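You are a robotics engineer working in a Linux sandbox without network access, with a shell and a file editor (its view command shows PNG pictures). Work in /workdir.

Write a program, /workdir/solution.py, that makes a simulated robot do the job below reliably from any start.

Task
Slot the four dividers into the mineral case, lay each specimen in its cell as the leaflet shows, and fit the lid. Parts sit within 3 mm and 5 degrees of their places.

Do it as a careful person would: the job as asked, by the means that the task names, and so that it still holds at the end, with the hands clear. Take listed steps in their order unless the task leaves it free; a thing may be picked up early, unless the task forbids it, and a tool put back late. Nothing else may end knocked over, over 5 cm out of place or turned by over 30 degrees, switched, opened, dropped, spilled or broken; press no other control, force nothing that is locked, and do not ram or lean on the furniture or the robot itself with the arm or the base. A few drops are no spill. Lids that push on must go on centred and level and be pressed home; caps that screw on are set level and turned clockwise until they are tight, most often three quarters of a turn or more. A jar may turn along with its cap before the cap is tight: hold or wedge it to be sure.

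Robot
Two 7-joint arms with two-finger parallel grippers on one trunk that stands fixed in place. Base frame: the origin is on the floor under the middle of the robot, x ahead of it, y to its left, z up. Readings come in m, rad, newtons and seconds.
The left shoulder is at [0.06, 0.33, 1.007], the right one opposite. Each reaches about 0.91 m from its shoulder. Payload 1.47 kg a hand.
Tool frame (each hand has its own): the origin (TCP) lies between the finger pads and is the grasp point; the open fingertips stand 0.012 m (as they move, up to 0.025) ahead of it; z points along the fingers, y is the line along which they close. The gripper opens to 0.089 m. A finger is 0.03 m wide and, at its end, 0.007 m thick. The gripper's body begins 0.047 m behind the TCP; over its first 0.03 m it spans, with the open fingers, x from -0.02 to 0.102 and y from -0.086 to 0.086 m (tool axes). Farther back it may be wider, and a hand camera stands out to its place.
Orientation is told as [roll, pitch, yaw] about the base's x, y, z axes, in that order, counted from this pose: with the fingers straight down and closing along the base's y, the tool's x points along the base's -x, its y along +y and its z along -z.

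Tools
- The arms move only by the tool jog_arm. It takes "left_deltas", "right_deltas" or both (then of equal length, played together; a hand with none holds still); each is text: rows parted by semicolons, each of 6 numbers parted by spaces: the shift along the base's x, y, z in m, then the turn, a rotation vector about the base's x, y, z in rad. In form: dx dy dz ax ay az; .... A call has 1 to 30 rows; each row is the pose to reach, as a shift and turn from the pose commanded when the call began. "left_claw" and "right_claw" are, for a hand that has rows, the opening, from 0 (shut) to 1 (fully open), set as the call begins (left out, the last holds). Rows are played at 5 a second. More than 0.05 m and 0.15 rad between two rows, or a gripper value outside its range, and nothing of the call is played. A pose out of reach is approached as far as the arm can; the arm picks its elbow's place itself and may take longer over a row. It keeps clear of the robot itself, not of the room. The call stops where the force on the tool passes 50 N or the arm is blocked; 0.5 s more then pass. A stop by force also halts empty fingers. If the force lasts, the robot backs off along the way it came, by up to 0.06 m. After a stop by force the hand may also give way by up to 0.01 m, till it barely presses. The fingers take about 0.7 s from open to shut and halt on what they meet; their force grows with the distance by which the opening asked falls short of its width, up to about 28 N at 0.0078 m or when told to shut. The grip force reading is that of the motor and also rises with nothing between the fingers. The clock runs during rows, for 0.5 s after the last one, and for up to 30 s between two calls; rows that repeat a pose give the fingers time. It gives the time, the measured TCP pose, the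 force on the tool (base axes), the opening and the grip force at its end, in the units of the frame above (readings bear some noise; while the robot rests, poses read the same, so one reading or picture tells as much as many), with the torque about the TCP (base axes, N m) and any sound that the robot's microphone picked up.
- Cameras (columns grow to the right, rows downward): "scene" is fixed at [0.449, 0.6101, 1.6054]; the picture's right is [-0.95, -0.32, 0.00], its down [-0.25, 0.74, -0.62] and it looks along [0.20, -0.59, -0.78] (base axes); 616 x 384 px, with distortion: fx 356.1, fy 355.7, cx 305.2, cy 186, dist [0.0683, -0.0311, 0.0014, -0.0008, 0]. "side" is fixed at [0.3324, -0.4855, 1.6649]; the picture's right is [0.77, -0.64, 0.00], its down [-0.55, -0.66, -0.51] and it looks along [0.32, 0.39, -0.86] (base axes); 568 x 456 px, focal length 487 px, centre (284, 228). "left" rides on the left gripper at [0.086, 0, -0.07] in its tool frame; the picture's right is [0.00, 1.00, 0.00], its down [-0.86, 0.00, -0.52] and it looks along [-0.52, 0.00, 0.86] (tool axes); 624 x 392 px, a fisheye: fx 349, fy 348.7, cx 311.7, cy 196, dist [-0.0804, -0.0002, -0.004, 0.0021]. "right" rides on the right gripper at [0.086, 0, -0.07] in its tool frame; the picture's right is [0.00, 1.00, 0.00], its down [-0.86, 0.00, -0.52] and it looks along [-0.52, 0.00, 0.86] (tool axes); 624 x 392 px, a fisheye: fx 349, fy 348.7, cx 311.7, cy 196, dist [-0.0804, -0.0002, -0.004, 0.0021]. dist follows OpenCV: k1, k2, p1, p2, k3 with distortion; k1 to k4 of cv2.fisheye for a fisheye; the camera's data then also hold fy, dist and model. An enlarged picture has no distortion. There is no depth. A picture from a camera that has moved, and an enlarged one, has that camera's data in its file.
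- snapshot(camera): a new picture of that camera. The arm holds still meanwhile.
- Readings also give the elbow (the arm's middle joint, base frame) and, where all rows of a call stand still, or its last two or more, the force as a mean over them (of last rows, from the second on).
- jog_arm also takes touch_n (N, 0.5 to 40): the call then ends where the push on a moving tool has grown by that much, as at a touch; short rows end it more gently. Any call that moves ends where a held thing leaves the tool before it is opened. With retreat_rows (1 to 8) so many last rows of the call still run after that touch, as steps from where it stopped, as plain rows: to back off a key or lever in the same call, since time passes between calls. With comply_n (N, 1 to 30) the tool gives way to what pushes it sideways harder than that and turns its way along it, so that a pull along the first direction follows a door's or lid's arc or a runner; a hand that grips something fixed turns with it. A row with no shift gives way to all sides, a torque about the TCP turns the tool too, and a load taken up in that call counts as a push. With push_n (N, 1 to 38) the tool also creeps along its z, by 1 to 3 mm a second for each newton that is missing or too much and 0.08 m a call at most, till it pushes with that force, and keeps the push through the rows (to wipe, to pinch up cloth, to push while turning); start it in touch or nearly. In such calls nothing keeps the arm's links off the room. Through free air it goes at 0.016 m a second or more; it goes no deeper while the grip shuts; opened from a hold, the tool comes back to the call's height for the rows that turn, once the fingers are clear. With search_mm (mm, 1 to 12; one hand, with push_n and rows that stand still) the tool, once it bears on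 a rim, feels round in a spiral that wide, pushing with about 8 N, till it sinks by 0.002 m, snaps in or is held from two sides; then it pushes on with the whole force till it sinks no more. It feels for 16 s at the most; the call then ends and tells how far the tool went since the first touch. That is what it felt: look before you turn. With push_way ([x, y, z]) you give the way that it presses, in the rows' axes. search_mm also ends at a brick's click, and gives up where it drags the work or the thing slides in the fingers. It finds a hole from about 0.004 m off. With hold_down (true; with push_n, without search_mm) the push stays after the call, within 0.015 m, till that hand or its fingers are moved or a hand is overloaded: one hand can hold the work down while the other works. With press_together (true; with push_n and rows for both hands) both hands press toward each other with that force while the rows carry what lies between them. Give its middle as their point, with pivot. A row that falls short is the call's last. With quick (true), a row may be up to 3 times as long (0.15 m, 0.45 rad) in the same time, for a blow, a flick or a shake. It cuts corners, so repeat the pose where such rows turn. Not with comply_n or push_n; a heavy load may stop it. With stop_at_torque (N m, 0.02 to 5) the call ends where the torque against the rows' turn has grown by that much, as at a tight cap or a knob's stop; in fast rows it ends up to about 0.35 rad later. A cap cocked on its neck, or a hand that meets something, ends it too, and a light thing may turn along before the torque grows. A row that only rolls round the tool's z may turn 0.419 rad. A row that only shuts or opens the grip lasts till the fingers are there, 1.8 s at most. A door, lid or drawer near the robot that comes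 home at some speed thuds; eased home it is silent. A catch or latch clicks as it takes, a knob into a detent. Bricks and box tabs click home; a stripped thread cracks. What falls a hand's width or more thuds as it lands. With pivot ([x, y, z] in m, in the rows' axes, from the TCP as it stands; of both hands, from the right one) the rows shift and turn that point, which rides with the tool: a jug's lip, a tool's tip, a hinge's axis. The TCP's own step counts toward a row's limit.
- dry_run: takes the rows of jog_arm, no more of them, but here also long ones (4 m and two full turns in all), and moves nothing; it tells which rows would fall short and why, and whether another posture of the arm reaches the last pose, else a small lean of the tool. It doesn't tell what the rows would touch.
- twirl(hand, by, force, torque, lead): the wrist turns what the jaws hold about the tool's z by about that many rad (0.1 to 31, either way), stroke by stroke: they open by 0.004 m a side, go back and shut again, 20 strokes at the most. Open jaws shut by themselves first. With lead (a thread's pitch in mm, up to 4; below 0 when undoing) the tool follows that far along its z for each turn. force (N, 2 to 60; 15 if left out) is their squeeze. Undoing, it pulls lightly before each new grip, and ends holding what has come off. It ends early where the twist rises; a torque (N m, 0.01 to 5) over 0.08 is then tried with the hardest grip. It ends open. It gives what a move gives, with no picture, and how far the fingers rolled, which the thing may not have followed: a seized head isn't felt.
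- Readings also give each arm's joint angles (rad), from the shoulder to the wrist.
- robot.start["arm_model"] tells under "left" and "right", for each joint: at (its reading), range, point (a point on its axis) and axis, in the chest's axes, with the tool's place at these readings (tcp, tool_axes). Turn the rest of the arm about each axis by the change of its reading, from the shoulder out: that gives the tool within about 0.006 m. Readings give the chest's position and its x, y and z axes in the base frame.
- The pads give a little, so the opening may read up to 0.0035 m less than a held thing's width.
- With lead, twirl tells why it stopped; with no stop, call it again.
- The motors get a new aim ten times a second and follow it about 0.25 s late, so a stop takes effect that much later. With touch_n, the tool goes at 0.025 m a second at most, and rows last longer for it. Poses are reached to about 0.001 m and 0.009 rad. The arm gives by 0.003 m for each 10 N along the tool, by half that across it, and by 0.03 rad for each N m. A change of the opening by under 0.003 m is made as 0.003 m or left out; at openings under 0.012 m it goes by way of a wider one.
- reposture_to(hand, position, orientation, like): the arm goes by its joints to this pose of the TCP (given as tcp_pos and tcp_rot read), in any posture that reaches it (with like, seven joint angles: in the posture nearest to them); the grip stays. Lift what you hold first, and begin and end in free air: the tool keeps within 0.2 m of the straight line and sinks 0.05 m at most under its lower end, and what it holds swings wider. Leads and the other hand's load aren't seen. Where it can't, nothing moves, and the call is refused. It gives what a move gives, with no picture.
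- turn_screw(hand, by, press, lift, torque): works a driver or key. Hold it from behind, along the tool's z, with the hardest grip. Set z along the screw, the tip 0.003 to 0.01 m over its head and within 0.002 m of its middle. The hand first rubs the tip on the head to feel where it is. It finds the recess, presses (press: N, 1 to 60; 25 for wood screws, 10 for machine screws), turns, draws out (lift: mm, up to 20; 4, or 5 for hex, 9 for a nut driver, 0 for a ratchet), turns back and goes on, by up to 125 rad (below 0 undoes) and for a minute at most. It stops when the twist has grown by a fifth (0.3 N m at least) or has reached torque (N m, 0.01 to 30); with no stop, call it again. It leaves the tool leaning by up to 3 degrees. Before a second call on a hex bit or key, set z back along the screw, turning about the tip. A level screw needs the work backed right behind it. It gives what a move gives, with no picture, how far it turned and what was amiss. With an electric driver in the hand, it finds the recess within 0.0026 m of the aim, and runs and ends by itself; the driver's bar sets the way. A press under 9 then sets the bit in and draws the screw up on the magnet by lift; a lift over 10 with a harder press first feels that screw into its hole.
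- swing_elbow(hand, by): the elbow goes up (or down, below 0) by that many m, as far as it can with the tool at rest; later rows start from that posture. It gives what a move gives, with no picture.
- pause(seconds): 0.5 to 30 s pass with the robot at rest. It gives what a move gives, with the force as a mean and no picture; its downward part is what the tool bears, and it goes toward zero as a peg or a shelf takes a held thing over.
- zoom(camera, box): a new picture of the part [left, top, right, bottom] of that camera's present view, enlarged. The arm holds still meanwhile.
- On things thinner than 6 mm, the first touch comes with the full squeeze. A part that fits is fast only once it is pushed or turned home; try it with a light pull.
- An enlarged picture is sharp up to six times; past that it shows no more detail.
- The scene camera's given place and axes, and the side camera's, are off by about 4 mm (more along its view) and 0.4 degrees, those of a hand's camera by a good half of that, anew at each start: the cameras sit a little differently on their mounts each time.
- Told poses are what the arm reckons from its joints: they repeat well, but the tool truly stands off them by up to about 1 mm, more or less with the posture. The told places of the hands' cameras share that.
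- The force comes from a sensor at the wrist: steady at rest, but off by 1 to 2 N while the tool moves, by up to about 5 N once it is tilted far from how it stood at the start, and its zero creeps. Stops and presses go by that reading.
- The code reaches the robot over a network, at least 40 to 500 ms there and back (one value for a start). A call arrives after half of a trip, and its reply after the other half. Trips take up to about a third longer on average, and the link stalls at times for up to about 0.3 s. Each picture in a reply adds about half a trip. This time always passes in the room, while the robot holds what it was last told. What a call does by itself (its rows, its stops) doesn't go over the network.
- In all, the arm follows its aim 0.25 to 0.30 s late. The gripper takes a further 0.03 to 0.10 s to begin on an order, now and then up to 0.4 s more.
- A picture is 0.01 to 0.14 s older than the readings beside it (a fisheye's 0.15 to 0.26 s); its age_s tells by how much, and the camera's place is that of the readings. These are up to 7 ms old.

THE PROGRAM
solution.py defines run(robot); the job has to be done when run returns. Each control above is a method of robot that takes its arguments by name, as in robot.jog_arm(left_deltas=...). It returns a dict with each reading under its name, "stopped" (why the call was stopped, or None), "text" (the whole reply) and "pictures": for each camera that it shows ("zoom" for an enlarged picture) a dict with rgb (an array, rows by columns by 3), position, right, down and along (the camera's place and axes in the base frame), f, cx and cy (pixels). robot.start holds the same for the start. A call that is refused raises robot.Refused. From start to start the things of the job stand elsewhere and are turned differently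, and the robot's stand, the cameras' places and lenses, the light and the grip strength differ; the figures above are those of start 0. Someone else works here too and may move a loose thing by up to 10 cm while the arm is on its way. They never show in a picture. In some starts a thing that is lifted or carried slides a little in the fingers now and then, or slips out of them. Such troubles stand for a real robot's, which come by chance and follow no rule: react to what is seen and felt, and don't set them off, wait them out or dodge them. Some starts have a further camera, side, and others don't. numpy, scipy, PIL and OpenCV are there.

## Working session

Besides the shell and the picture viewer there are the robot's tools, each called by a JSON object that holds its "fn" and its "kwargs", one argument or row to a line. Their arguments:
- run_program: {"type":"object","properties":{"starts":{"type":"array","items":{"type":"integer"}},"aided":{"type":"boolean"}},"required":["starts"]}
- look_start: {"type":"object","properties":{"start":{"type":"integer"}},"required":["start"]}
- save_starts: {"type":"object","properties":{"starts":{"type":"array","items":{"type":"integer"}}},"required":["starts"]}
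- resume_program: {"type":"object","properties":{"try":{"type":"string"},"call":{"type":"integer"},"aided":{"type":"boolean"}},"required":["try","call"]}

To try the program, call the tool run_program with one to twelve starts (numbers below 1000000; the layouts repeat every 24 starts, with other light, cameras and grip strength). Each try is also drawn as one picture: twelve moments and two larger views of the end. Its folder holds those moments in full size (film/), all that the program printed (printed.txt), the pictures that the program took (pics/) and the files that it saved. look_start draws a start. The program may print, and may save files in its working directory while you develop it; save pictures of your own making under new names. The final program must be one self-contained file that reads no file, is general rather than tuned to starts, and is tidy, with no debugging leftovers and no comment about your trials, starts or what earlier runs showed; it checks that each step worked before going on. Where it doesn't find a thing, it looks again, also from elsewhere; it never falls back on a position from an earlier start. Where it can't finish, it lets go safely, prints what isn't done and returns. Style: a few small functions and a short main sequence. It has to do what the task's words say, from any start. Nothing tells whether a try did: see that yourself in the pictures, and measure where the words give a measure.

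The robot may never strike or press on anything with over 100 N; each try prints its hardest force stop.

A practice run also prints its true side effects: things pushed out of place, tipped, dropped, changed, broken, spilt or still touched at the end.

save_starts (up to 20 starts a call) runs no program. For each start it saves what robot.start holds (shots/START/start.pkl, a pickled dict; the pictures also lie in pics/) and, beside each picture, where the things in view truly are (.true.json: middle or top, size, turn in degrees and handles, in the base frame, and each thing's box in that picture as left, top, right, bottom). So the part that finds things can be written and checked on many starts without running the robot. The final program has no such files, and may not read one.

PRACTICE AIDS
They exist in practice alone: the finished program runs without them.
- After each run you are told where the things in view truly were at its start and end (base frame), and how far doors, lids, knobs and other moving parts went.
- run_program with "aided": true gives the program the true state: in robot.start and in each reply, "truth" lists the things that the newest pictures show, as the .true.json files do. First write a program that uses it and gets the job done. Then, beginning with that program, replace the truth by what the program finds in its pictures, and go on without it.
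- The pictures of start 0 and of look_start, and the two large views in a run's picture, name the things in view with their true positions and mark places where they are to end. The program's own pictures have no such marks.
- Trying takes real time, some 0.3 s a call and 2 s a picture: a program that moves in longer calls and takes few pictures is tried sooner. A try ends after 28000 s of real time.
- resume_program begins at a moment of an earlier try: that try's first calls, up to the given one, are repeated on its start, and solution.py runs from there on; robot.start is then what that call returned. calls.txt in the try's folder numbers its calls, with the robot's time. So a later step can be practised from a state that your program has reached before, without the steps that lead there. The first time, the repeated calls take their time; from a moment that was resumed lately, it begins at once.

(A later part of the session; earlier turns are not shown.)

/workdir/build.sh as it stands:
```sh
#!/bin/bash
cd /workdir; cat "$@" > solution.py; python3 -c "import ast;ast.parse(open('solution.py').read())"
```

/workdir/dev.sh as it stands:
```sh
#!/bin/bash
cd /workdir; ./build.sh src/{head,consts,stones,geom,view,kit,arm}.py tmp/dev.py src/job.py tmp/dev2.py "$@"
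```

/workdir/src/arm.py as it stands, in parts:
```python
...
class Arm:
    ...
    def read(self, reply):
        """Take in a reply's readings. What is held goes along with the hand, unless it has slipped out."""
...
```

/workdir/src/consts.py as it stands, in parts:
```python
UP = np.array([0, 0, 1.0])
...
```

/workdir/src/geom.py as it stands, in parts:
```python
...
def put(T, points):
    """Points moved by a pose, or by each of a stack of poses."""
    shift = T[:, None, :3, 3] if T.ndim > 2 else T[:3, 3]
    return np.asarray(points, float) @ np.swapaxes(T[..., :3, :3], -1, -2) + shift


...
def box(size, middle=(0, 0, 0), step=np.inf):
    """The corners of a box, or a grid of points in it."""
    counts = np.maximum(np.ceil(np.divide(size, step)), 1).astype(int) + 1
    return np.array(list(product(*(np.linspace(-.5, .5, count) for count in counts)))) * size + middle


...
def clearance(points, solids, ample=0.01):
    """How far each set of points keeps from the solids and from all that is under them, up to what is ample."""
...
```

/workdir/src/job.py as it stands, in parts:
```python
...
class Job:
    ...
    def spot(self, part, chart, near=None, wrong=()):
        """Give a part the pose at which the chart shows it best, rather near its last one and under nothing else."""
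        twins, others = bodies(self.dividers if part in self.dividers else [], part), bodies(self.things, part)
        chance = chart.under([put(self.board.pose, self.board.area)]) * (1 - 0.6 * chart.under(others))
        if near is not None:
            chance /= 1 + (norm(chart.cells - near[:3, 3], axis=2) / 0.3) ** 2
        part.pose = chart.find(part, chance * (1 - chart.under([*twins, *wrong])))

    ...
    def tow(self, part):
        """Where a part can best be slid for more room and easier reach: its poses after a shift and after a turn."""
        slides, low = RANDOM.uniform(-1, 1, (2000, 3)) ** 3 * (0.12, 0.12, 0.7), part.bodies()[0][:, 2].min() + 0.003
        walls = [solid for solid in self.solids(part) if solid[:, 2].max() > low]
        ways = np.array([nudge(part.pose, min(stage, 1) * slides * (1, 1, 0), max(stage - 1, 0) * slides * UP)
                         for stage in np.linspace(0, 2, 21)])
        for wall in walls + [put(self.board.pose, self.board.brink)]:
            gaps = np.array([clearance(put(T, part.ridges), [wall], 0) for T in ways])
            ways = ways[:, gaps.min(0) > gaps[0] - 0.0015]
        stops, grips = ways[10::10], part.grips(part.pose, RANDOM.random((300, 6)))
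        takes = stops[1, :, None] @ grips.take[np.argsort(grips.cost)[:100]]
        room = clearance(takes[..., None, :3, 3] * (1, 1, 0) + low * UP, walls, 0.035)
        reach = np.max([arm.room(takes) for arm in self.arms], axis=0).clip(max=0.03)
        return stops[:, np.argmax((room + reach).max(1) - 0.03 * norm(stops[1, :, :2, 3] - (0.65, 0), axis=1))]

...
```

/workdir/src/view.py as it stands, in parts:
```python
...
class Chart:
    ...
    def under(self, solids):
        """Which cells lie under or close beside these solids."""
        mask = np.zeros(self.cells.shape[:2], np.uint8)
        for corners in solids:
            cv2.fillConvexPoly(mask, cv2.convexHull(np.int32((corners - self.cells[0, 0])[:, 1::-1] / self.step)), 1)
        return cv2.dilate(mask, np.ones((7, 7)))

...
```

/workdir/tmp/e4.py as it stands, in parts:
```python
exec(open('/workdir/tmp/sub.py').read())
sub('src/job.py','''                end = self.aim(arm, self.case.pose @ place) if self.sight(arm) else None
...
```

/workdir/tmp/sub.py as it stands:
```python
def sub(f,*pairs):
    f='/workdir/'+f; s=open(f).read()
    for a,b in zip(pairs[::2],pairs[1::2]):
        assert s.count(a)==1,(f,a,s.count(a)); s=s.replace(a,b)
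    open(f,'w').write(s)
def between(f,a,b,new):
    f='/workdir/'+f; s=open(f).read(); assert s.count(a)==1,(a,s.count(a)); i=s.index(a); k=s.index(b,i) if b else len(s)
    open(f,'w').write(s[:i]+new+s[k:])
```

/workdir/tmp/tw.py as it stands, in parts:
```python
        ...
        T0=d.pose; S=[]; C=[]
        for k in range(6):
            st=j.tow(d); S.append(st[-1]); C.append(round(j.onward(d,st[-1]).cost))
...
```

```bash
cd /workdir && cat src/kit.py
```

```text
# ---------------------------------------------------------------- the parts

Grips = namedtuple("Grips", "take hold width cost")  # tool poses on a part: as it is taken and once it is held


def pinch(heading, pitch, tips, width):
    """Tool poses, turned and pitched about the closing line, with the middle of the fingertips at these points."""
    return pose(tips, np.outer(heading, UP)) @ pose(turn=np.outer(-pitch, (0, 1, 0))) @ DOWN @ pose(-tip(width) * UP)


def presses(handle, start, shares):
    """Tool poses on a part at which the lowest edge of the shut fingertips lies on top of this piece of it."""
    heading, x, y, *aside = between(shares, (-3.3, 3.3), *[(-0.6, 0.6)] * 2, *[(-0.006, 0.006)] * 2)
    corners = put(start, handle)
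    T = tool_pose(corners.mean(0) * (1, 1, 0) + np.c_[(*aside, corners[:, 2].max() + 0 * x)], heading, np.c_[x, y])
    holds = inv(start) @ T @ pose(np.tanh(10 * T[:, 2, :3]) * (0.015, 0.007, tip(0)))
    costs = 20 * (x ** 2 + y ** 2) + 200 * norm(aside, axis=0) + 500 * (corners[:, 2].min() - BOARD)
    return Grips(holds, holds, 0 * x, costs)


class Part:
    """A rigid thing: its convex solids, what shows of it, its places in the case and where it was last seen."""
    yaws = np.radians(np.arange(-90, 90, 3))
    distance, zenith, span = 0.26, 0.45, 0.34  # how it is looked at
    slack = (0.01, 0.01, 0.01, 0.05, 0.05, 0.05)
    reaches = (0.012, 0.006, 0.003, 0.0015, 0.001)
    proof, glimpse = 0.55, 0.44               # how much of its outline has to be seen: from all round, from one side
    leeway = np.zeros(6)                      # how far beside its place it may be set
    play = np.ones(3)                         # the axes along which it can lie beside its place
    easy = 20                                 # the cost of a move up to which no better one is sought
    taps = 10                                 # how often it is lowered onto its place before it is looked at again
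    pose = None

    def bodies(self):
        return [] if self.pose is None else [put(self.pose, corners) for corners in self.solids]

    def screens(self):
        """The solids that hide what is behind them."""
        return self.bodies()

    def footprint(self, T, margin):
        """Points all over the area that it takes up when turned so, a little above what it would lie on."""
        low, high = self.solids[0].min(0), self.solids[0].max(0)
        return box(high - low + margin, (high + low) / 2, 0.015) @ T[:3, :3].T * (1, 1, 0) + 0.009 * UP

    def guesses(self, views):
        """The poses from which its fit to the views starts."""
        return [self.pose]

    def stances(self, up):
        """The directions in it that may point up when it is next set down, given the one that does now."""
        return [UP, up]

    def probe(self, tries, left):
        """How far aside to lower it after so many tries that ended so high: along a spiral."""
        return put(pose(turn=2.4 * tries * UP), (0.0006 * np.sqrt(tries), 0, 0))

    def handles(self):
        """The pieces on which it can be pressed to draw it along."""
        return self.solids[-1:]

    def best(self, views, guesses, slack, marks):
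        """The pose that explains the views best, and how well; the first guess is the likeliest."""
        fits = [fit(views, T, marks, slack, reaches) for T in guesses for reaches in (self.reaches, self.reaches[2:])]
        return fits[np.argmax([support + 0.05 * (index == 0) for index, (_, support) in enumerate(fits)])]

    def measure(self, views, guesses=None):
        return self.best(views, guesses or self.guesses(views), self.slack, self.marks)

    def refine(self, views, slack):
        """The pose within this slack of the last one that explains the views, and how well."""
        return fit(views, self.pose, self.marks, slack, self.reaches[1:])


class Board(Part):
    """The craft board, with the table, the leaflet behind it and the bench on its right."""
    name, colours, height = "board", ["board"], 0.0
    stencils = [ring((0.32, 0.78), 0.012, 1) + ring((0.344, 0.804), 0.012, -1)]
    yaws = np.radians(np.arange(-30, 31, 2))
    slack = (0.02, 0.02, 0.001, 0.001, 0.001, 0.05)
    marks = [(box((0.32, 0.78, 0.008), (0, 0, -0.004)), -3 * WARM)]
    solids = [marks[0][0], box((2, 2, 0.01), (0, 0, -0.013)), box((0.8, 0.4, 0.18), (0.28, -0.78, 0.08)),
              np.r_[box((0.2, 1.1, 0), (0.29, 0, 0)), box((0.05, 0.5, 0), (0.37, 0, 0.28))]]
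    area = box((0.39, 1.1, 0.01), (-0.01, 0, 0))  # where things are looked for
    brink = box((0.2, 2, 0.2), (-0.26, 0, 0))     # where nothing is slid, as it might fall off the table

    def screens(self):
        return []


class Case(Part):
    """The mineral case; the coloured labels on its floor tell its front from its back."""
    name, colours, height = "case", PALE, 0.0
    labels = {name: box((0.0141, 0.0238, 0.0001), (x + 0.0003, y, 0.009))
              for name, (x, y) in zip(SPECIMENS, product((0.06, 0, -0.06), (0.068, 0, -0.068)))}
    stencils = [ring((0.176, 0.2), 0.03, 1) + ring((0.206, 0.23), 0.015, -1)]
    slack = (0.01, 0.01, 0.008, 0.02, 0.02, 0.05)
    solids = frame((0.198, 0.222, RIM), 0.011, (0, 0, RIM / 2)) + [box((0.198, 0.222, FLOOR), (0, 0, FLOOR / 2))]

    def __init__(self):
        self.signs = {"walls": (box((0.198, 0.222, RIM), (0, 0, RIM / 2)), WARM)}
        self.marks = self.signs.values()
        for name, corners in self.labels.items():
            self.show(name, corners)

    def show(self, name, corners):
        """Use what stands out from the lining by its hue as a mark: first its label, later its specimen."""
        hue = np.log(np.add(COLOURS[name], 12) / np.add(COLOURS["lining"], 12)) @ (np.eye(3) - 1 / 3)
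        if norm(hue) > 0.2:
            self.signs[name] = (corners, 5 * hue / (hue @ hue))

    def screens(self):
        return self.bodies()[:-1]

    def guesses(self, views):
        return [self.pose @ pose(turn=turn * UP) for turn in (0, np.pi)]


class Divider(Part):
    """A strip that stands on edge: the long ones are notched from above, the short ones from below."""
    colours, height = PALE, 0.012
    slack = (0.01, 0.01, 0.01, 0.3, 0.1, 0.05)
    slide = (0.01, 0.0002, 0.01, 0.002, 0.1, 0.001)  # how it may shift in the fingers
    zenith, release, elbowroom, play = 0.65, 0.012, 0.01, (0, 1, 1)
    lead, press, taps = 0.022, 6.0, 12       # the depth of its guides and the force to seat it

    def __init__(self, name, length, middle, yaw):
        self.name, self.length = name, length
        self.places = pose((*middle, FLOOR + self.height), (yaw * UP, (yaw + np.pi) * UP))
        self.solids, self.ridges = [box((length, 0.004, 0.024))], box((length, 0.004, 0.024), step=(0.008, 1, 0.012))
        self.marks = [(self.solids[0], None)]
        self.notches = [(side * 0.034, 0, 0.007) if length > 0.2 else (side * 0.03, 0, -0.007) for side in (-1, 1)]
        thirds = [[((length / 3, width), (along, across), weight) for width, across, weight in
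                   ((0.006, 0, 0.8), (0.024, 0, 0.3), (0.004, -0.02, -0.55), (0.004, 0.02, -0.55))]
                  for along in (-length / 3, 0, length / 3)]
        ends = [[((length, 0.006), (0, 0), 0.2), ((0.01, 0.006), (side * (length / 2 - 0.006), 0), 0.8),
                 ((0.01, 0.006), (side * (length / 2 + 0.008), 0), -0.8)] for side in (-1, 1)]
        self.stencils = thirds + ends

    def shading(self, T, eye):
        """The long faces that show to an eye: the upper one is brighter than all round it, a side is yellower."""
        size, sight = np.ptp(self.solids[0], axis=0), put(inv(T), eye)[1:] / norm(eye - T[:3, 3])
        for normal, width in zip(np.eye(3)[1:] * np.sign(sight)[:, None], abs(sight) * (0.024, 0.004)):
            tint, least = (BRIGHT, 0.001) if T[2, :3] @ normal > 0.7 else (YELLOW, 0.004)
            if width > least:
                yield box(size * (normal == 0), normal * size / 2), tint

    def guesses(self, views):
        """The last pose, and poses near it, standing or fallen, that are pale and lie along lines in the views."""
        rails = box((self.length, 0.004, 0.024), step=(0.018, 1, 1))
        core = box((self.length, 0, 0.016), step=(0.03, 1, 1))
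        gaps = [np.where(view.free, 1 - np.exp(-view.line_gaps(self.pose[:3, 3]) / 0.003), 0.5) for view in views]
        pale = [sum(map(likeness(view.rgb[::3, ::3]).get, PALE)) for view in views]
        level = pose([*self.pose[:2, 3], BOARD], np.arctan2(self.pose[1, 0], self.pose[0, 0]) * UP)

        def poses(shares, scope):
            *at, yaw, pitch, roll = between(shares, *np.outer((1, 1, 0, 7, 3, 0), (-scope, scope))
                                            + [(0, 0), (0, 0), (-0.006, 0.055), (0, 0), (0, 0), (-2, 2)])
            return level @ pose(np.transpose(at), Rotation.from_euler("ZYX", np.c_[yaw, pitch, roll]).as_rotvec())

        def cost(T):
            return sum(np.average(sample(gap, view.pixels(put(T, rails)), 0.5), 1,
                                  (put(inv(T), view.camera[None, :3, 3]) * rails > 0)[..., 1:].any(2))
                       - sample(like, view.pixels(put(T, core)) / 3, 0.5).mean(1) / 2
                       for view, gap, like in zip(views, gaps, pale))
        return [self.pose] + [poses(search(lambda shares: cost(poses(shares, scope)), 6), scope)[0]
                              for scope in np.linspace(0.015, 0.085, 8)]

    def notching(self, view, T):
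        """How much its colour is broken where it has its notches in this pose."""
        facing = (0, 0.002 * np.sign(put(inv(T), view.camera[:3, 3])[1]), 0)
        strips = [box((0.02, 0, 0), notch, 0.001) + facing for notch in self.notches]
        colour, seen = view.colours(view.pixels(put(T, strips)))
        level = np.log(colour + 12)
        return (norm(level - np.median(level, 1, keepdims=True), axis=2) * seen).max(1).min()

    def measure(self, views, guesses=None):
        return self.best(views, guesses or self.guesses(views), self.slack, self.shading)

    def best(self, views, *how):
        """The best pose, turned over if the notches show on the other edge."""
        T, support = super().best(views, *how)
        both = T @ pose(turn=[(0, 0, 0), (np.pi, 0, 0)])
        return max(both, key=lambda T: np.mean([self.notching(view, T) for view in views]) + 0.1 * T[2, 2]), support

    def stances(self, up):
        """One that has fallen stays so, and one that stands on its head is toppled."""
        flat = np.sign(up) * (0, 1, 0)
        return [UP if up[2] > 0.55 else flat if up[2] > -0.55 else 0.5 * flat - 0.8 * UP]

    def probe(self, tries, left):
        """To and fro: lengthwise while it lands on the rim, and sideways once it lands on its guides."""
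        return (-1) ** tries * np.ceil(tries / 2) * np.array((0.0012, 0, 0) if left > 0.0265 else (0, 0.0008, 0))

    def handles(self):
        return [box((0.03, 0.004, 0.024), (side * 0.07, 0, 0)) for side in (-1, 1)]

    def grips(self, start, shares):
        if abs(start[2, 2]) < 0.55:
            return self.edge_grips(pose(turn=(-np.sign(start[2, 1]) * np.pi / 2, 0, 0)), shares)
        return self.face_grips(pose(turn=(np.pi * (start[2, 2] < 0), 0, 0)), shares)

    def face_grips(self, upright, shares):
        """Pinches on its faces. A leaning hand tips the divider, which its holder allows by 0.12 rad."""
        side, pitch, lean, along, height = between(
            shares, (0, 1), (-0.25, 0.6), (-0.4, 0.4), (-0.012, 0.012), (-0.009, 0.004))
        height += 0.015 * abs(np.sin(pitch))
        holds = pinch(np.pi * side.round(), pitch, np.c_[along, 0 * along, height], 0.004)
        middle = height / 2 + 0.006
        pivot = np.outer(middle - (middle + 0.012) * 0.12 / np.maximum(abs(lean), 0.12), UP)
        takes = pose(pivot, np.outer(lean, (1, 0, 0))) @ pose(-pivot) @ holds
        costs = 12 * abs(lean) + 30 * abs(along) + 100 * abs(height + 0.006 - 0.02 * abs(lean)) + abs(pitch - 0.25)
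        return Grips(upright @ takes, upright @ holds, 0.004 + 0 * pitch, costs + 1e3 * (height > 0.006))

    def edge_grips(self, flat, shares):
        """Pinches across its edges as it lies flat, far enough from its middle to leave that free."""
        side, pitch, lean, along, depth = between(
            shares, (0, 1), (-0.4, 0.4), (-0.09, 0.09), (-0.025, 0.025), (0.002, 0.007))
        height = 0.015 * abs(np.sin(pitch)) + 0.012 * abs(lean) - depth
        tips = np.c_[along + 0.052 * np.sign(along), 0 * along, height]
        holds = flat @ pinch(np.pi * side.round(), pitch, tips, 0.024)
        takes = flat @ pose(turn=np.outer(lean, (1, 0, 0))) @ inv(flat) @ holds
        costs = 40 * abs(lean) + 30 * abs(along) + 20 * abs(pitch) + 4e5 * (0.007 - depth) ** 2
        return Grips(takes, holds, 0.024 + 0 * pitch, costs)

    def holders(self):
        """The blocks on the board between which it stands at first."""
        return [put(self.pose, box((0.024, 0.022, 0.008), (side * (self.length / 2 - 0.028), 0, -0.008)))
                for side in (-1, 1)]


class Lid(Part):
    """The glazed lid with its knob; it fits either way round."""
    name, colours, height = "lid", ["frame"], 0.013
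    places = pose((0, 0, RIM + 0.007), (0 * UP, np.pi * UP))
    stencils = [ring((0.198, 0.222), 0.02, 1) + ring((0.158, 0.182), 0.01, -0.5) + ring((0.218, 0.242), 0.01, -0.5)]
    slack = (0.01, 0.01, 0.01, 0.1, 0.1, 0.05)
    slide = (0.003, 0.003, 0.003, 0.05, 0.05, 0.05)
    release, elbowroom = 0.012, 0.0
    lead, press, glimpse = 0.003, 15.0, 0.38
    solids = [box((0.198, 0.222, 0.013), (0, 0, -0.0065)), box((0.02, 0.02, 0.02), (0, 0, 0.01))]
    ridges = box((0.198, 0.222, 0), (0, 0, -0.013), 0.02)
    marks = [(box((0.198, 0.222, 0.008), (0, 0, -0.004)), WARM), (box((0.1594, 0.1834, 0)), -WARM)]

    def screens(self):
        bars = frame((0.198, 0.222, 0.013), 0.02, (0, 0, -0.0065))
        return [] if self.pose is None else [put(self.pose, corners) for corners in bars + self.solids[1:]]

    def guesses(self, views):
        return [nudge(self.pose, rise * UP, turn * UP) for rise in (0, 0.035) for turn in (0, np.pi / 2)]

    def grips(self, start, shares):
        """Pinches on its knob."""
        heading, pitch = between(shares, (-np.pi, np.pi), (-0.2, 0.6))
        ahead = 0.007 * np.tan(pitch)
        tips = np.c_[ahead * np.cos(heading), ahead * np.sin(heading), 0.002 + 0.015 * abs(np.sin(pitch))]
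        holds = pinch(heading, pitch, tips, 0.02)
        return Grips(holds, holds, 0.0215 + 0 * pitch, abs(pitch))


class Specimen(Part):
    """A faceted stone, known by its colour and its shape."""
    height, yaws = 0.0105, [0.0]
    distance, span = 0.19, 0.1
    stencils = [[((0.028, 0.028), (0, 0), 1), side] for side in ring((0.06, 0.06), 0.008, -4)]
    slack = (0.004, 0.004, 0.004, 0.15, 0.15, 0.2)
    reaches, proof = (0.003, 0.002, 0.001, 0.0007, 0.0005), 0.5
    slide = (0.003, 0.003, 0.003, 0.15, 0.15, 0.15)
    release, elbowroom = 0.0025, 0.04
    lead, easy, leeway = -1, 4, (0.0015, 0.0015, 0, 0.05, 0.05, 0.03)
    turns = np.r_[Rotation.from_rotvec(np.outer(np.arange(0, 6.28, 0.05), UP)).as_matrix(),
                  Rotation.random(30000, random_state=1).as_matrix()]

    def __init__(self, name, case):
        self.name, self.colours, self.case = name, [name], case
        self.places = pose([case.labels[name].mean(0) * (1, 1, 0) + (0.0027, 0, FLOOR + self.height)])
        self.solids = [np.array([corner.split(",") for corner in SPECIMENS[name].split()], float) / 1e4]
        self.marks = [(self.solids[0], None)]
        ends = np.unique(np.sort(ConvexHull(self.solids[0]).simplices[:, [0, 1, 1, 2, 2, 0]].reshape(-1, 2)), axis=0)
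        self.ridges = np.r_[self.solids[0], np.vstack(np.array([(1, 3), (2, 2), (3, 1)]) / 4 @ self.solids[0][ends])]

    def screens(self):
        return []

    def stances(self, up):
        """Upright, or so near it that it falls upright, or on a firm face on the way there, or else as it lies."""
        ups = -faces(self.solids[0])[:, :3]
        rocked = -(put(pose(turn=box((0.18, 0.18, 0.18), step=0.1)), ups) @ self.solids[0].T).min(2)
        firm = [face for face in ups[rocked.argmin(0) == len(rocked) // 2] if up[2] + 0.1 < face[2] < 0.9]
        near = [(0.9 * UP + 0.43 * up * (1, 1, 0) / norm(up[:2]))] if up[2] < 0.6 else []
        return [stance for stance in [UP, *near, *sorted(firm, key=lambda face: -face[2]), up] if stance @ up > 0.05]

    def middle(self, views):
        """The point near its last place about which all views show most of its colour."""
        shifts, scores = box((0.08, 0.08, 0.03), step=0.002)[None], []
        for view in views:
            blur = 0.0018 * view.scale(self.pose[:3, 3])
            like = cv2.GaussianBlur(likeness(view.rgb[::4, ::4])[self.name], (0, 0), blur)
            scores.append(sample(like, view.pixels(self.pose[:3, 3] + shifts) / 4))
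        return self.pose[:3, 3] + shifts[0, np.argmax(np.mean(np.sqrt(scores), 0) - 2 * norm(shifts, axis=2))]

    def silhouette(self, view, middle):
        """The planes that touch the specimen's outline about its middle, where that is not hidden or on its label."""
        grid = np.dstack(np.meshgrid(np.arange(-90, 91), np.arange(-90, 91))) * 0.0003
        pixels = view.pixels(middle) + grid * view.scale(middle)
        colour, seen = view.colours(pixels)
        radius, level = norm(grid, axis=2), np.log(colour + 12)
        labels = np.uint8(np.select([radius < 0.005, ~seen, radius < 0.014, radius < 0.025], [1, 0, 3, 2]))
        grey = level.mean(2, keepdims=True)
        cv2.grabCut(np.uint8(np.clip(128 + 45 * (grey - 4.5) + 170 * (level - grey), 0, 255)), labels, None,
                    np.zeros((1, 65)), np.zeros((1, 65)), 3, cv2.GC_INIT_WITH_MASK)
        inside = cv2.morphologyEx(labels & 1, cv2.MORPH_OPEN, cv2.getStructuringElement(cv2.MORPH_ELLIPSE, (7, 7)))
        blobs = cv2.connectedComponents(inside)[1]
        blob, normals = blobs == blobs[90, 90], pose(turn=np.outer(np.arange(0, 6.28, 0.2), UP))[:, :2, 0]
        outmost = (pixels[blob] @ normals.T).argmax(0)
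        _, plain = view.past([put(self.case.pose, self.case.labels[self.name])]).colours(pixels)
        shown = cv2.erode(np.uint8(plain), np.ones((7, 7)))[blob][outmost] > 0
        return view.tangents(pixels[blob][outmost], normals)[shown]

    def guesses(self, views):
        """The last pose, then upright turns and all others, by how well they fill its silhouettes."""
        yield self.pose
        middle = self.middle(views)
        planes = np.vstack([self.silhouette(view, middle) for view in views])
        if len(planes) < 10:
            return
        across, offset = planes[:, :3], planes[:, 3] - planes[:, :3] @ middle
        batches = np.array_split(self.turns, 20)
        gaps = offset - np.vstack([(across @ turns @ self.solids[0].T).max(2) for turns in batches])
        shifts, squares = np.zeros((len(gaps), 3)), (across[:, :, None] * across[:, None]).reshape(-1, 9)
        for spread in (0.003, 0.0015, 0.001, 0.0004):
            misses = gaps - shifts @ across.T
            strictness = np.where(misses < 0, 0.1, 1)  # a silhouette may lack a glossy rim
            matches = 1 / (1 + strictness * (misses / spread) ** 2)
            weights = strictness * matches
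            stiffness = (weights @ squares).reshape(-1, 3, 3) + 0.02 * np.eye(3)
            shifts = np.linalg.solve(stiffness, (weights * gaps @ across)[..., None])[..., 0]
        scores = matches.mean(1) + (self.turns[:, 2, 2] > 0.9999)
        for _ in range(250):
            best = scores.argmax()
            scores[(self.turns * self.turns[best]).sum((1, 2)) > 1 + 2 * np.cos(0.3)] = -1
            yield pose(middle + shifts[best], Rotation.from_matrix(self.turns[best]).as_rotvec())

    def measure(self, views, guesses=None):
        fits = (fit(views, T, self.marks, self.slack, self.reaches) for T in guesses or self.guesses(views))
        return next((found for found in fits if found[1] > self.proof), (self.pose, 0))

    def grips(self, start, shares):
        """Grips from all sides, best where the pads meet it well behind their tips, at places opposite each other."""
        heading, pitch, roll, aside, depth = between(
            shares, (-3.3, 3.3), (-0.6, 1.05), (-0.45, 0.45), (-0.009, 0.009), (0, 0.014))
        rolls = pose(turn=np.outer(roll, (1, 0, 0)))
        turns = pose(turn=turn_of(inv(start))) @ pinch(heading, pitch, (0, 0, 0), 0) @ rolls
        points = self.ridges @ turns[:, :3, :3]
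        across, padded = points[..., 1], points[..., 2] < depth[:, None] - 0.004
        weights = [(padded * np.exp(side * across / 0.0003))[..., None] for side in (-1, 1)]
        near, far = [(weight * points).sum(1) / weight.sum(1) for weight in weights]
        width, turns[:, :3, 3] = np.ptp(across, axis=1), 0
        holds = turns @ pose(np.c_[(near + far)[:, 0] / 2 + aside, across.max(1) - width / 2, depth - tip(width)])
        lowest = put(holds, np.concatenate(fingers(width), 1))[..., 2].min(1) + self.height
        missed = width - np.ptp(padded * across, axis=1)
        costs = (norm((far - near)[:, ::2], axis=1) / 0.008) ** 2 + (missed / 0.0007) ** 2 + 40 * abs(aside)
        return Grips(holds, holds, width, costs + 800 * np.maximum(0.002 - lowest, 0) * (start[2, 2] > 0.7))
```

```bash
cd /workdir && cp -r src old/src13 && python3 - <<'E'
exec(open('/workdir/tmp/sub.py').read())
sub('src/job.py','''            gaps = np.array([clearance(put(T, part.ridges), [wall], 0) for T in ways])
            ways = ways[:, gaps.min(0) > gaps[0] - 0.0015]
''','''            gaps = np.array([clearance(put(T, part.ridges) * (1, 1, 0) + 0.5 * UP, [wall], 0) for T in ways])
            ways = ways[:, (gaps.min(0) > gaps[0] - 0.0015) | (gaps[0] < -0.012)]  # it may slide on what it lies on
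''')
E
./dev.sh && time python3 tmp/tw.py
```

```text
039_start66 3 [ 833.8 -263.2  750.2] yaw -84.8 tilt 89.9 [19, 1017, 125, 127, 124, 127] 10
039_start66 36 [ 817.1 -302.5  750.3] yaw -74.2 tilt 89.9 [18, 15, 17, 17, 18, 17] 11
037_start61 23 [604.7 319.9 754.7] yaw -90.1 tilt 113.8 [126, 126, 126, 126, 126, 126] 11
037_start61 37 [611.3 283.4 750.3] yaw -86.5 tilt 90.8 [19, 18, 18, 17, 18, 18] 8
030_start30 18 [ 857.4 -220.4  746.9] yaw 79.7 tilt 90.0 [11, 131, 8, 8, 9, 9] 14
real	5m24.821s
user	6m0.488s
sys	0m2.159s
```

View /workdir/tmp/v1.png

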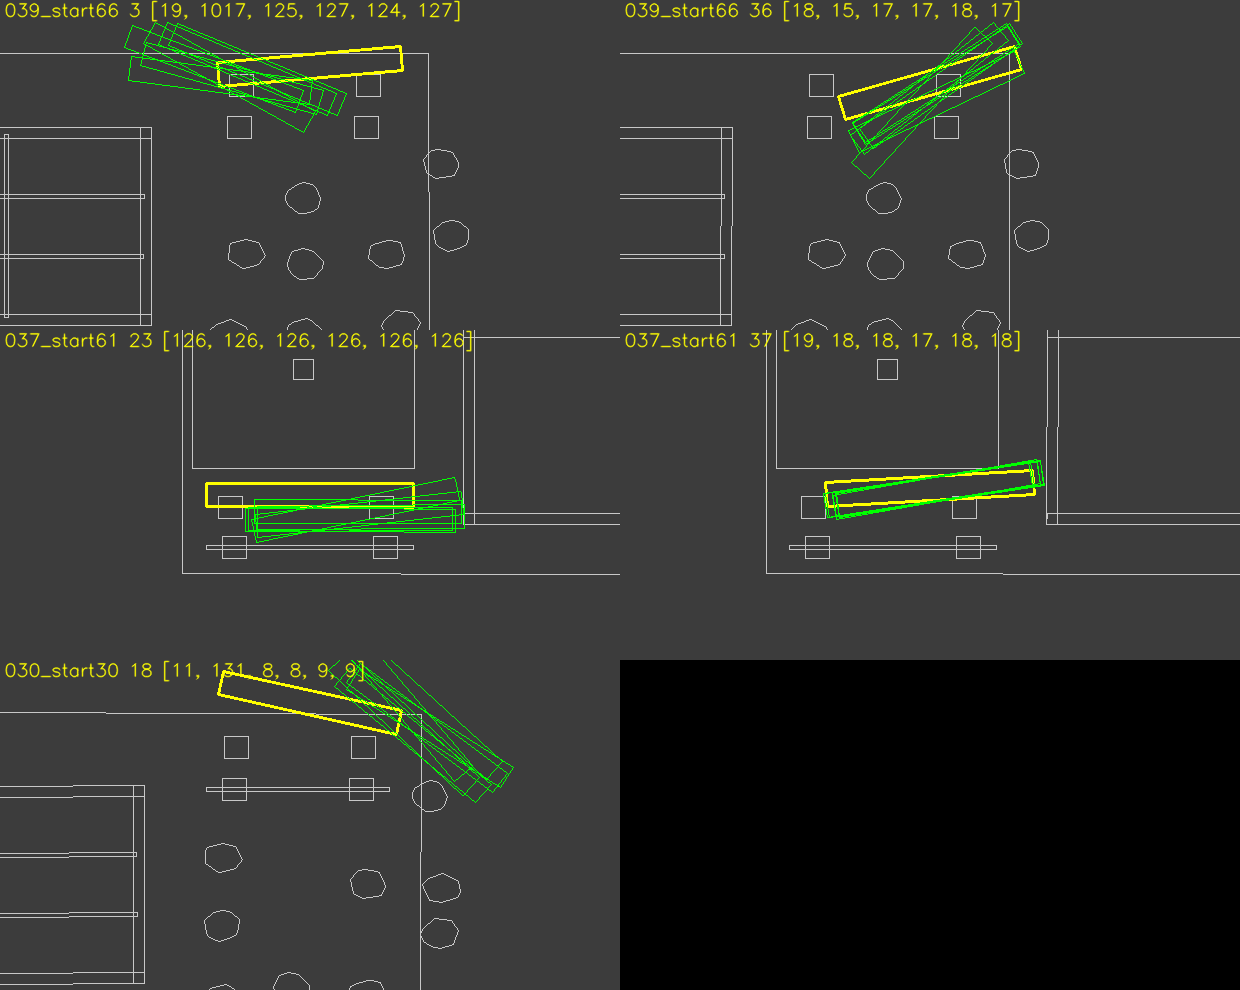

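```bash
cd /workdir && python3 - <<'E'
exec(open('/workdir/tmp/sub.py').read())
sub('src/job.py','''        for wall in walls + [put(self.board.pose, self.board.brink)]:
            gaps = np.array([clearance(put(T, part.ridges) * (1, 1, 0) + 0.5 * UP, [wall], 0) for T in ways])
''','''        for points, wall in product((part.ridges, part.ridges * (1, 1, 0)), [*walls, self.board.brink()]):
            gaps = np.array([clearance(put(T, points) * (1, 1, 0) + 0.5 * UP, [wall], 0) for T in ways])
''')
sub('src/kit.py','''    area = box((0.39, 1.1, 0.01), (-0.01, 0, 0))  # where things are looked for
    brink = box((0.2, 2, 0.2), (-0.26, 0, 0))     # where nothing is slid, as it might fall off the table

''','''
    def area(self):
        """Where things are looked for."""
        return put(self.pose, box((0.39, 1.1, 0.01), (-0.01, 0, 0)))

    def brink(self):
        """Where nothing is slid, as it might fall off the table."""
        return put(self.pose, box((0.2, 2, 0.2), (-0.26, 0, 0)))

''')
sub('src/job.py','chart.under([put(self.board.pose, self.board.area)])','chart.under([self.board.area()])')
E
grep -n "\.area\|brink" src/*.py tmp/dev*.py; sed -i 's/range(6)/range(4)/; s/-t0)\/6/-t0)\/4/' tmp/tw.py; ./dev.sh && time python3 tmp/tw.py
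```

```text
src/job.py:84:        chance = chart.under([self.board.area()]) * (1 - 0.6 * chart.under(others))
src/job.py:395:        for points, wall in product((part.ridges, part.ridges * (1, 1, 0)), [*walls, self.board.brink()]):
src/kit.py:91:    def brink(self):
039_start66 3 [ 833.8 -263.2  750.2] yaw -84.8 tilt 89.9 [1011, 1019, 125, 1013] 12
039_start66 36 [ 817.1 -302.5  750.3] yaw -74.2 tilt 89.9 [18, 17, 18, 18] 13
037_start61 23 [604.7 319.9 754.7] yaw -90.1 tilt 113.8 [126, 126, 126, 126] 14
037_start61 37 [611.3 283.4 750.3] yaw -86.5 tilt 90.8 [20, 16, 19, 17] 9
030_start30 18 [ 857.4 -220.4  746.9] yaw 79.7 tilt 90.0 [1034, 1038, 1039, 1037] 16
real	4m18.106s
user	4m39.759s
sys	0m1.429s
```

View /workdir/tmp/v1.png

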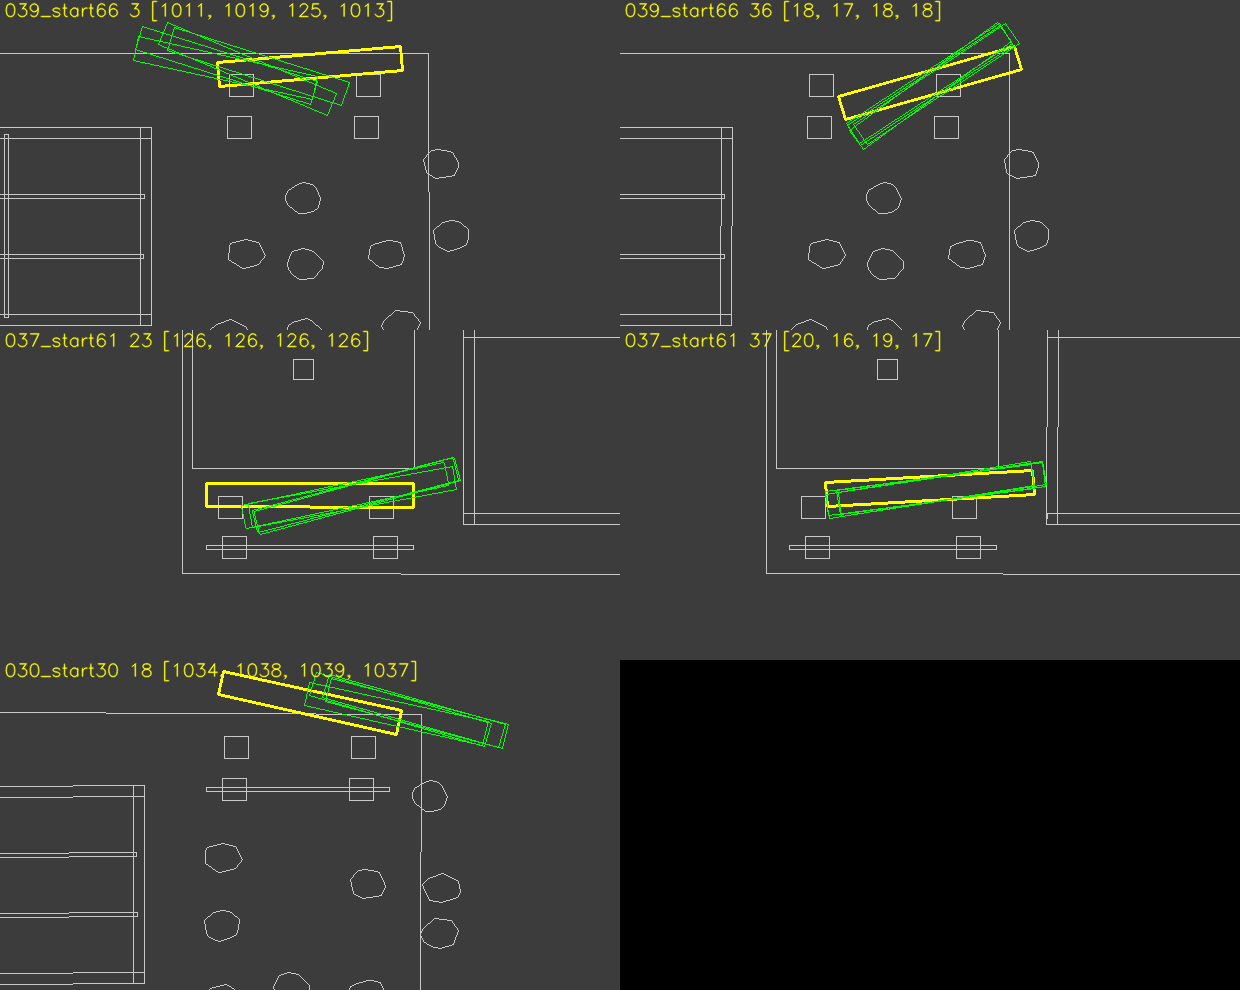

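```bash
cd /workdir && python3 - <<'E'
exec(open('/workdir/tmp/sub.py').read())
sub('src/job.py','''        for points, wall in product((part.ridges, part.ridges * (1, 1, 0)), [*walls, self.board.brink()]):
            gaps = np.array([clearance(put(T, points) * (1, 1, 0) + 0.5 * UP, [wall], 0) for T in ways])
''','''        for wall in walls + [self.board.brink()]:
            gaps = np.array([clearance(put(T, part.ridges) * (1, 1, 0) + 0.5 * UP, [wall], 0) for T in ways])
''')
E
awk 'length>120' src/*.py; ./build.sh src/{head,consts,stones,geom,view,kit,arm,job}.py; python3 tmp/smoke.py 2>&1 | tail -5; cat tmp/x1.py; cat tmp/mkres.py
```

```text
lid 0.73 [0.     0.0001]
0.4940656994811541 inf
13.96998741842554 (2, 4, 4)
0.5236419341512856
3.746436754412981 left

_BUDGET[0] = 330
def run(robot):
    job = resumed(robot)
    part = next(t for t in job.dividers + job.specimens + [job.lid] if t not in job.done)
    print(part.name, job.install(part))
    job.finish()
"""mkres.py RUN:CALL ...: writes tmp/res.py with the job states of those runs at those calls"""
import sys,re,glob,pickle,base64
S={}
for a in sys.argv[1:]:
    run,call=a.split(':'); call=int(call); txt=open(f'/workdir/runs/{run}/log.txt').read()
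    looks=[int(m[2]) for m in re.finditer(r'c(\d+) look (\d+)',txt) if int(m[1])<=call]
    f=[s for s in sorted(glob.glob(f'/workdir/runs/{run}/state_*.pk')) if int(s[-7:-3])<=max(looks)][-1]
    st=pickle.load(open(f,'rb')); st.pop('truth')
    t=[float(m[2]) for m in re.finditer(r'c(\d+) t(\d+) ',txt) if int(m[1])<=call][-1]
    print(f,t,st['seated']); S[t]=st
open('/workdir/tmp/res.py','w').write('''
import base64
_STATES = pickle.loads(base64.b64decode(%r))
class _Robot:
    def __init__(self, robot):
        self._r = robot; self.start = dict(robot.start)
        for k, v in robot.pause(seconds=0.5).items(): self.start[k] = v
        self.start['pictures'] = {s: robot.snapshot(camera=s)['pictures'][s] for s in ('left', 'right')}
    def __getattr__(self, k): return getattr(self._r, k)
def resumed(robot):
    job = Job(_Robot(robot)); _STATE = _STATES[min(_STATES, key=lambda t: abs(t - job.arms[0].robot.start['time_s']))]
    for t in job.things + [job.board]: t.pose = _STATE[t.name]
    for a, m in zip(job.arms, _STATE['mounts']): a.mount = m
    job.holders = _STATE['holders'][:8]; job.case_known = True; job.anchor = job.case.pose
    for t in job.things:
        if t.name in _STATE['seated']: job.seat(t)
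    return job
'''%base64.b64encode(pickle.dumps(S)))
```

```bash
cd /workdir && python3 tmp/mkres.py 037_start66:194 && ./dev.sh tmp/res.py tmp/x1.py && cat src/view.py | head -220
```

```text
/workdir/runs/037_start66/state_0058.pk 563.0 ['near long divider', 'left short divider', 'far long divider']


# ---------------------------------------------------------------- pictures

def camera_pose(picture):
    axes = Rotation.from_matrix(np.c_[picture["right"], picture["down"], picture["along"]])
    return pose(picture["position"], axes.as_rotvec())


def shade(colour):
    """Colours as two hue terms and a brightness, each in units of how much it varies with the light."""
    red, green, blue = np.moveaxis(np.log(np.add(colour, 12.0)), -1, 0)
    return np.stack([(red - green) / 0.1, (blue - green) / 0.1, (red + green + blue) / 0.8], -1)


def likeness(colour, light=1):
    """For each of the known colours, how likely it is that a pixel shows it; the specimens may also glare."""
    known, glossy = np.array(list(COLOURS.values())), np.isin(list(COLOURS), list(SPECIMENS))
    chance = sum(weight * (1 + ((shade(colour)[..., None, :] - shade(lit)) ** 2).sum(-1) / 4) ** -4
                 for lit, weight in ((light * known, 1), (np.minimum(1.5 * known, 255), 0.4 * glossy)))
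    return dict(zip(COLOURS, np.moveaxis(chance / chance.sum(-1, keepdims=True), -1, 0)))


def sample(image, pixels, beyond=0):
    """An image's values at a 2-d array of pixels."""
    return cv2.remap(image, np.float32(pixels), None, cv2.INTER_LINEAR, borderValue=beyond)


def cuts(corners, points):
    """Whether a convex body may reach in between these points."""
    planes = faces(corners)
    return (points @ planes[:, :3].T + planes[:, 3]).min(0).max() < -0.003


class View:
    """An undistorted picture with the pose of its camera and the fingers that stand in it."""

    def __init__(self, picture, mount, hand):
        self.camera, self.hand = camera_pose(picture) @ mount, hand
        self.f, self.centre = picture["f"], np.array([picture["cx"], picture["cy"]]) - 0.5
        self.rgb = cv2.GaussianBlur(picture["rgb"].astype(np.float32), (0, 0), 0.8)
        self.free = np.ones(self.rgb.shape[:2], np.uint8)

    def pixels(self, points):
        seen = (points - self.camera[:3, 3]) @ self.camera[:3, :3]
        return seen[..., :2] / np.maximum(seen[..., 2:], 1e-3) * self.f + self.centre

    def scale(self, point):
        """Pixels per metre at a point."""
        return self.f / norm(point - self.camera[:3, 3])

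    def past(self, solids, points=None):
        """This view without the fingers and these solids, or just those that may hide these points."""
        view = copy(self)
        view.free = self.free.copy()
        for corners in self.hand + solids:
            if points is None or cuts(corners, np.vstack([points, self.camera[:3, 3]])):
                hull = cv2.convexHull(self.pixels(corners).clip(-2e4, 2e4).astype(np.int32))
                cv2.fillConvexPoly(view.free, hull, 0)
                cv2.polylines(view.free, [hull], True, 0, int(0.003 * self.scale(corners.mean(0))) + 1)
        return view

    def colours(self, pixels):
        """The colours at a 2-d array of pixels, and which of them can be seen."""
        return sample(self.rgb, pixels), sample(self.free, pixels) > 0

    def line_gaps(self, point):
        """For each pixel, how far it is from a long straight edge, at the scale of things near a point."""
        blank, scale = np.ones_like(self.free), self.scale(point)
        for channel in (0, 2):
            level = np.uint8(80 * np.log(self.rgb[..., channel] + 12) - 195)
            lines = cv2.createLineSegmentDetector(quant=1.0).detect(level)[0]
            for ends in [] if lines is None else lines.reshape(-1, 2, 2):
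                if norm(ends[0] - ends[1]) > 0.02 * scale:
                    cv2.polylines(blank, [np.int32(16 * ends)], False, 0, shift=4)
        return cv2.distanceTransform(blank, cv2.DIST_L2, 3) / scale

    def tangents(self, pixels, normals):
        """The planes through the camera that touch an outline at these pixels: normals and offsets."""
        across = np.c_[normals, -((pixels - self.centre) * normals).sum(1) / self.f] @ self.camera[:3, :3].T
        across /= norm(across, axis=1, keepdims=True)
        return np.c_[across, across @ self.camera[:3, 3]]


def creases(corners, eye):
    """Both ends of the sharp edges that a convex body shows to the eye within its outline."""
    hull = ConvexHull(corners)
    front, normals, beside = hull.equations @ np.r_[eye, 1] > 0, hull.equations[:, :3], hull.neighbors
    sharp = (normals[:, None] * normals[beside]).sum(2) < 0.93
    face, corner = np.nonzero(sharp & front[:, None] & front[beside] & (beside > np.arange(len(front))[:, None]))
    return corners[hull.simplices[face[:, None], (corner[:, None] + (1, 2)) % 3]]


def outline(view, T, corners, creased):
    """Points along a convex body's outline in the picture, and its creases if asked: with pixels and normals."""
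    ring = corners[cv2.convexHull(np.float32(view.pixels(put(T, corners))), returnPoints=False)[:, 0]]
    lines = np.stack([ring, np.roll(ring, -1, 0)], 1)
    if creased:
        lines = np.r_[lines, creases(corners, put(inv(T), view.camera[:3, 3]))]
    sides = np.diff(view.pixels(put(T, lines)), axis=1)[:, 0]
    lengths = norm(sides, axis=1)
    counts = np.clip(1.5 * np.sqrt(lengths) - 2, 0, 40).astype(int)
    side = np.repeat(np.arange(len(lines)), counts)
    share = np.concatenate([(np.arange(n) + 1) / (n + 1) for n in counts])[:, None]
    points = lines[side, 0] * (1 - share) + lines[side, 1] * share
    return points, view.pixels(put(T, points)), sides[side, ::-1] * [1, -1] / lengths[side, None]


def edges(view, T, corners, tint, reach):
    """Search across a body's outline for where its tint ends; without a tint, for any edge, at its creases too.

    Gives the outline's points, the pixels found for them, the normals and how clear each edge is (below 0: hidden).
    """
    points, pixels, normals = outline(view, T, corners, tint is None)
    if not len(points):
        return points, pixels, normals, np.zeros(0)
    n, rows = int(np.clip(reach * view.scale(put(T, corners).mean(0)), 2, 60)) + 5, np.arange(len(points))
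    colour, seen = view.colours(pixels[:, None] + np.arange(-n, n + 1)[:, None] * normals[:, None])
    level = uniform_filter1d(np.log(colour + 12), 3, axis=1)
    change = level[:, :-8] - level[:, 8:]
    drop = np.clip(3 * norm(change, axis=2) if tint is None else change @ tint, 0, 1) * seen[:, :-8] * seen[:, 8:]
    steep = norm(colour[:, 3:-5] - colour[:, 5:-3], axis=2)
    at = (np.sqrt(steep) * drop)[:, 1:-1].argmax(1) + 1
    for _ in range(2):
        at = np.clip(at + np.argmax([steep[rows, at + i] for i in (-1, 0, 1)], 0) - 1, 1, 2 * n - 9)
    before, peak, after = (steep[rows, at + i] for i in (-1, 0, 1))
    fine = np.clip((after - before) / np.maximum(2 * (2 * peak - before - after), 1e-6), -1, 1)
    found = pixels + (at + fine + 4 - n)[:, None] * normals
    return points, found, normals, np.where(seen[:, n - 5:n + 6].all(1), drop[rows, at], -1)


def fit(views, T, marks, slack, reaches):
    """Move the pose T until the outlines of its marks, (corners, tint), lie on edges in the views.

    slack is how far T may be off, as shifts along and turns about its own axes; the cameras of all but
    the last view may be a little off too. Gives the pose and the share of outline that is borne out.
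    """
    start, slack = T, np.r_[slack, np.full(3 * len(views) - 3, 0.0005), 0, 0, 0]
    step, shifts = 0 * slack, np.zeros((len(views), 3))
    for reach in reaches:
        rows = []
        for index, view in enumerate(views):
            for corners, tint in marks(T, view.camera[:3, 3]) if callable(marks) else marks:
                points, found, normals, clear = edges(view, nudge(T, shifts[index]), corners, tint, reach)
                rows.append(np.c_[points, view.tangents(found, normals), clear, np.full(len(clear), index)])
        rows = np.vstack(rows)
        points, across, (offset, clear, index) = rows[:, :3], rows[:, 3:6], rows[:, 6:].T
        if (clear > 0).sum() < 12:
            return start, 0.0
        own = (np.eye(len(views))[index.astype(int), :, None] * across[:, None]).reshape(len(points), -1)
        for _ in range(4):
            miss = (put(T, points) * across).sum(1) + own @ shifts.ravel() - offset
            slope = np.c_[across @ start[:3, :3], np.cross(points, across @ T[:3, :3]), own] * slack
            weight = (clear > 0.3) * clear / (1 + (miss / (reach / 4)) ** 2) ** 2 / (reach / 2) ** 2
            step -= np.linalg.solve(slope.T * weight @ slope + np.eye(len(step)), slope.T @ (weight * miss) + step)
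            shift, turn, *shifts = (step * slack).reshape(-1, 3)
            T, shifts = start @ pose(shift, turn), np.array(shifts)
    return T, np.mean((abs(miss) < reach / 2) & (clear > 0.3)) / max(np.mean(clear >= 0), 0.4)


def ring(size, width, weight):
    """A stencil of four strips along the inside of a rectangle's sides."""
    return [(np.ptp(bar, axis=0)[:2], bar.mean(0)[:2], weight / 4) for bar in frame((*size, 0), width, 0)]


def match(chart, stencil, yaw, step):
    """Slide a turned stencil of weighted rectangles, (size, middle, weight), over a chart."""
    half = int(max(norm(np.abs(middle) + np.divide(size, 2)) for size, middle, _ in stencil) / step) + 1
    cells, kernel = np.dstack(np.mgrid[-half:half + 1, -half:half + 1]) * step @ pose(turn=yaw * UP)[:2, :2], 0
    for size, middle, weight in stencil:
        mask = np.clip((np.divide(size, 2) - abs(cells - middle)) / step + 0.5, 0, 1).prod(-1)
        kernel = kernel + weight * mask / mask.sum()
    return cv2.filter2D(np.float32(chart), -1, kernel, borderType=cv2.BORDER_REPLICATE)


class Chart:
    """Several views laid together as one map of the table's colours, seen from straight above."""
    step = 0.002
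    cells = np.stack(np.meshgrid(np.arange(0.44, 0.94, step), np.arange(-0.72, 0.66, step), [BOARD + 0.018],
                                 indexing="ij"), -1)[:, :, 0]

    def __init__(self, views):
        self.maps, total = dict.fromkeys(COLOURS, 0), 0
        for view in views:
            colour, seen = view.past([]).colours(view.pixels(self.cells))
            shown = colour[seen & (self.cells[..., 0] < 0.84)]
            board = np.median(shown[np.argsort(shown[:, 0] - shown[:, 2])[:len(shown) // 8]], axis=0)
            weight = seen / norm(self.cells - view.camera[:3, 3], axis=2) ** 16
            likes = likeness(colour, np.clip(board / COLOURS["board"], 0.7, 1.4))
            self.maps = {name: self.maps[name] + weight * like for name, like in likes.items()}
            total = total + weight
        nearest = tuple(distance_transform_edt(total == 0, return_indices=True)[1])
        self.maps = {name: like[nearest] / total[nearest] for name, like in self.maps.items()}

    def under(self, solids):
        """Which cells lie under or close beside these solids."""
        mask = np.zeros(self.cells.shape[:2], np.uint8)
        for corners in solids:
            cv2.fillConvexPoly(mask, cv2.convexHull(np.int32((corners - self.cells[0, 0])[:, 1::-1] / self.step)), 1)
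        return cv2.dilate(mask, np.ones((7, 7)))

    def find(self, part, chance):
        """The pose at which all of a part's stencils match best, weighed by each cell's chance, or None."""
        chart = sum(self.maps[name] for name in part.colours)
        scores = chance * np.array([np.min([match(chart, stencil, yaw, self.step) for stencil in part.stencils], 0)
                                    for yaw in part.yaws])
        turn, row, column = np.unravel_index(scores.argmax(), scores.shape)
        if scores.max() > 0.05:
            return pose([*self.cells[row, column, :2], BOARD + part.height], part.yaws[turn] * UP)
        return None
```

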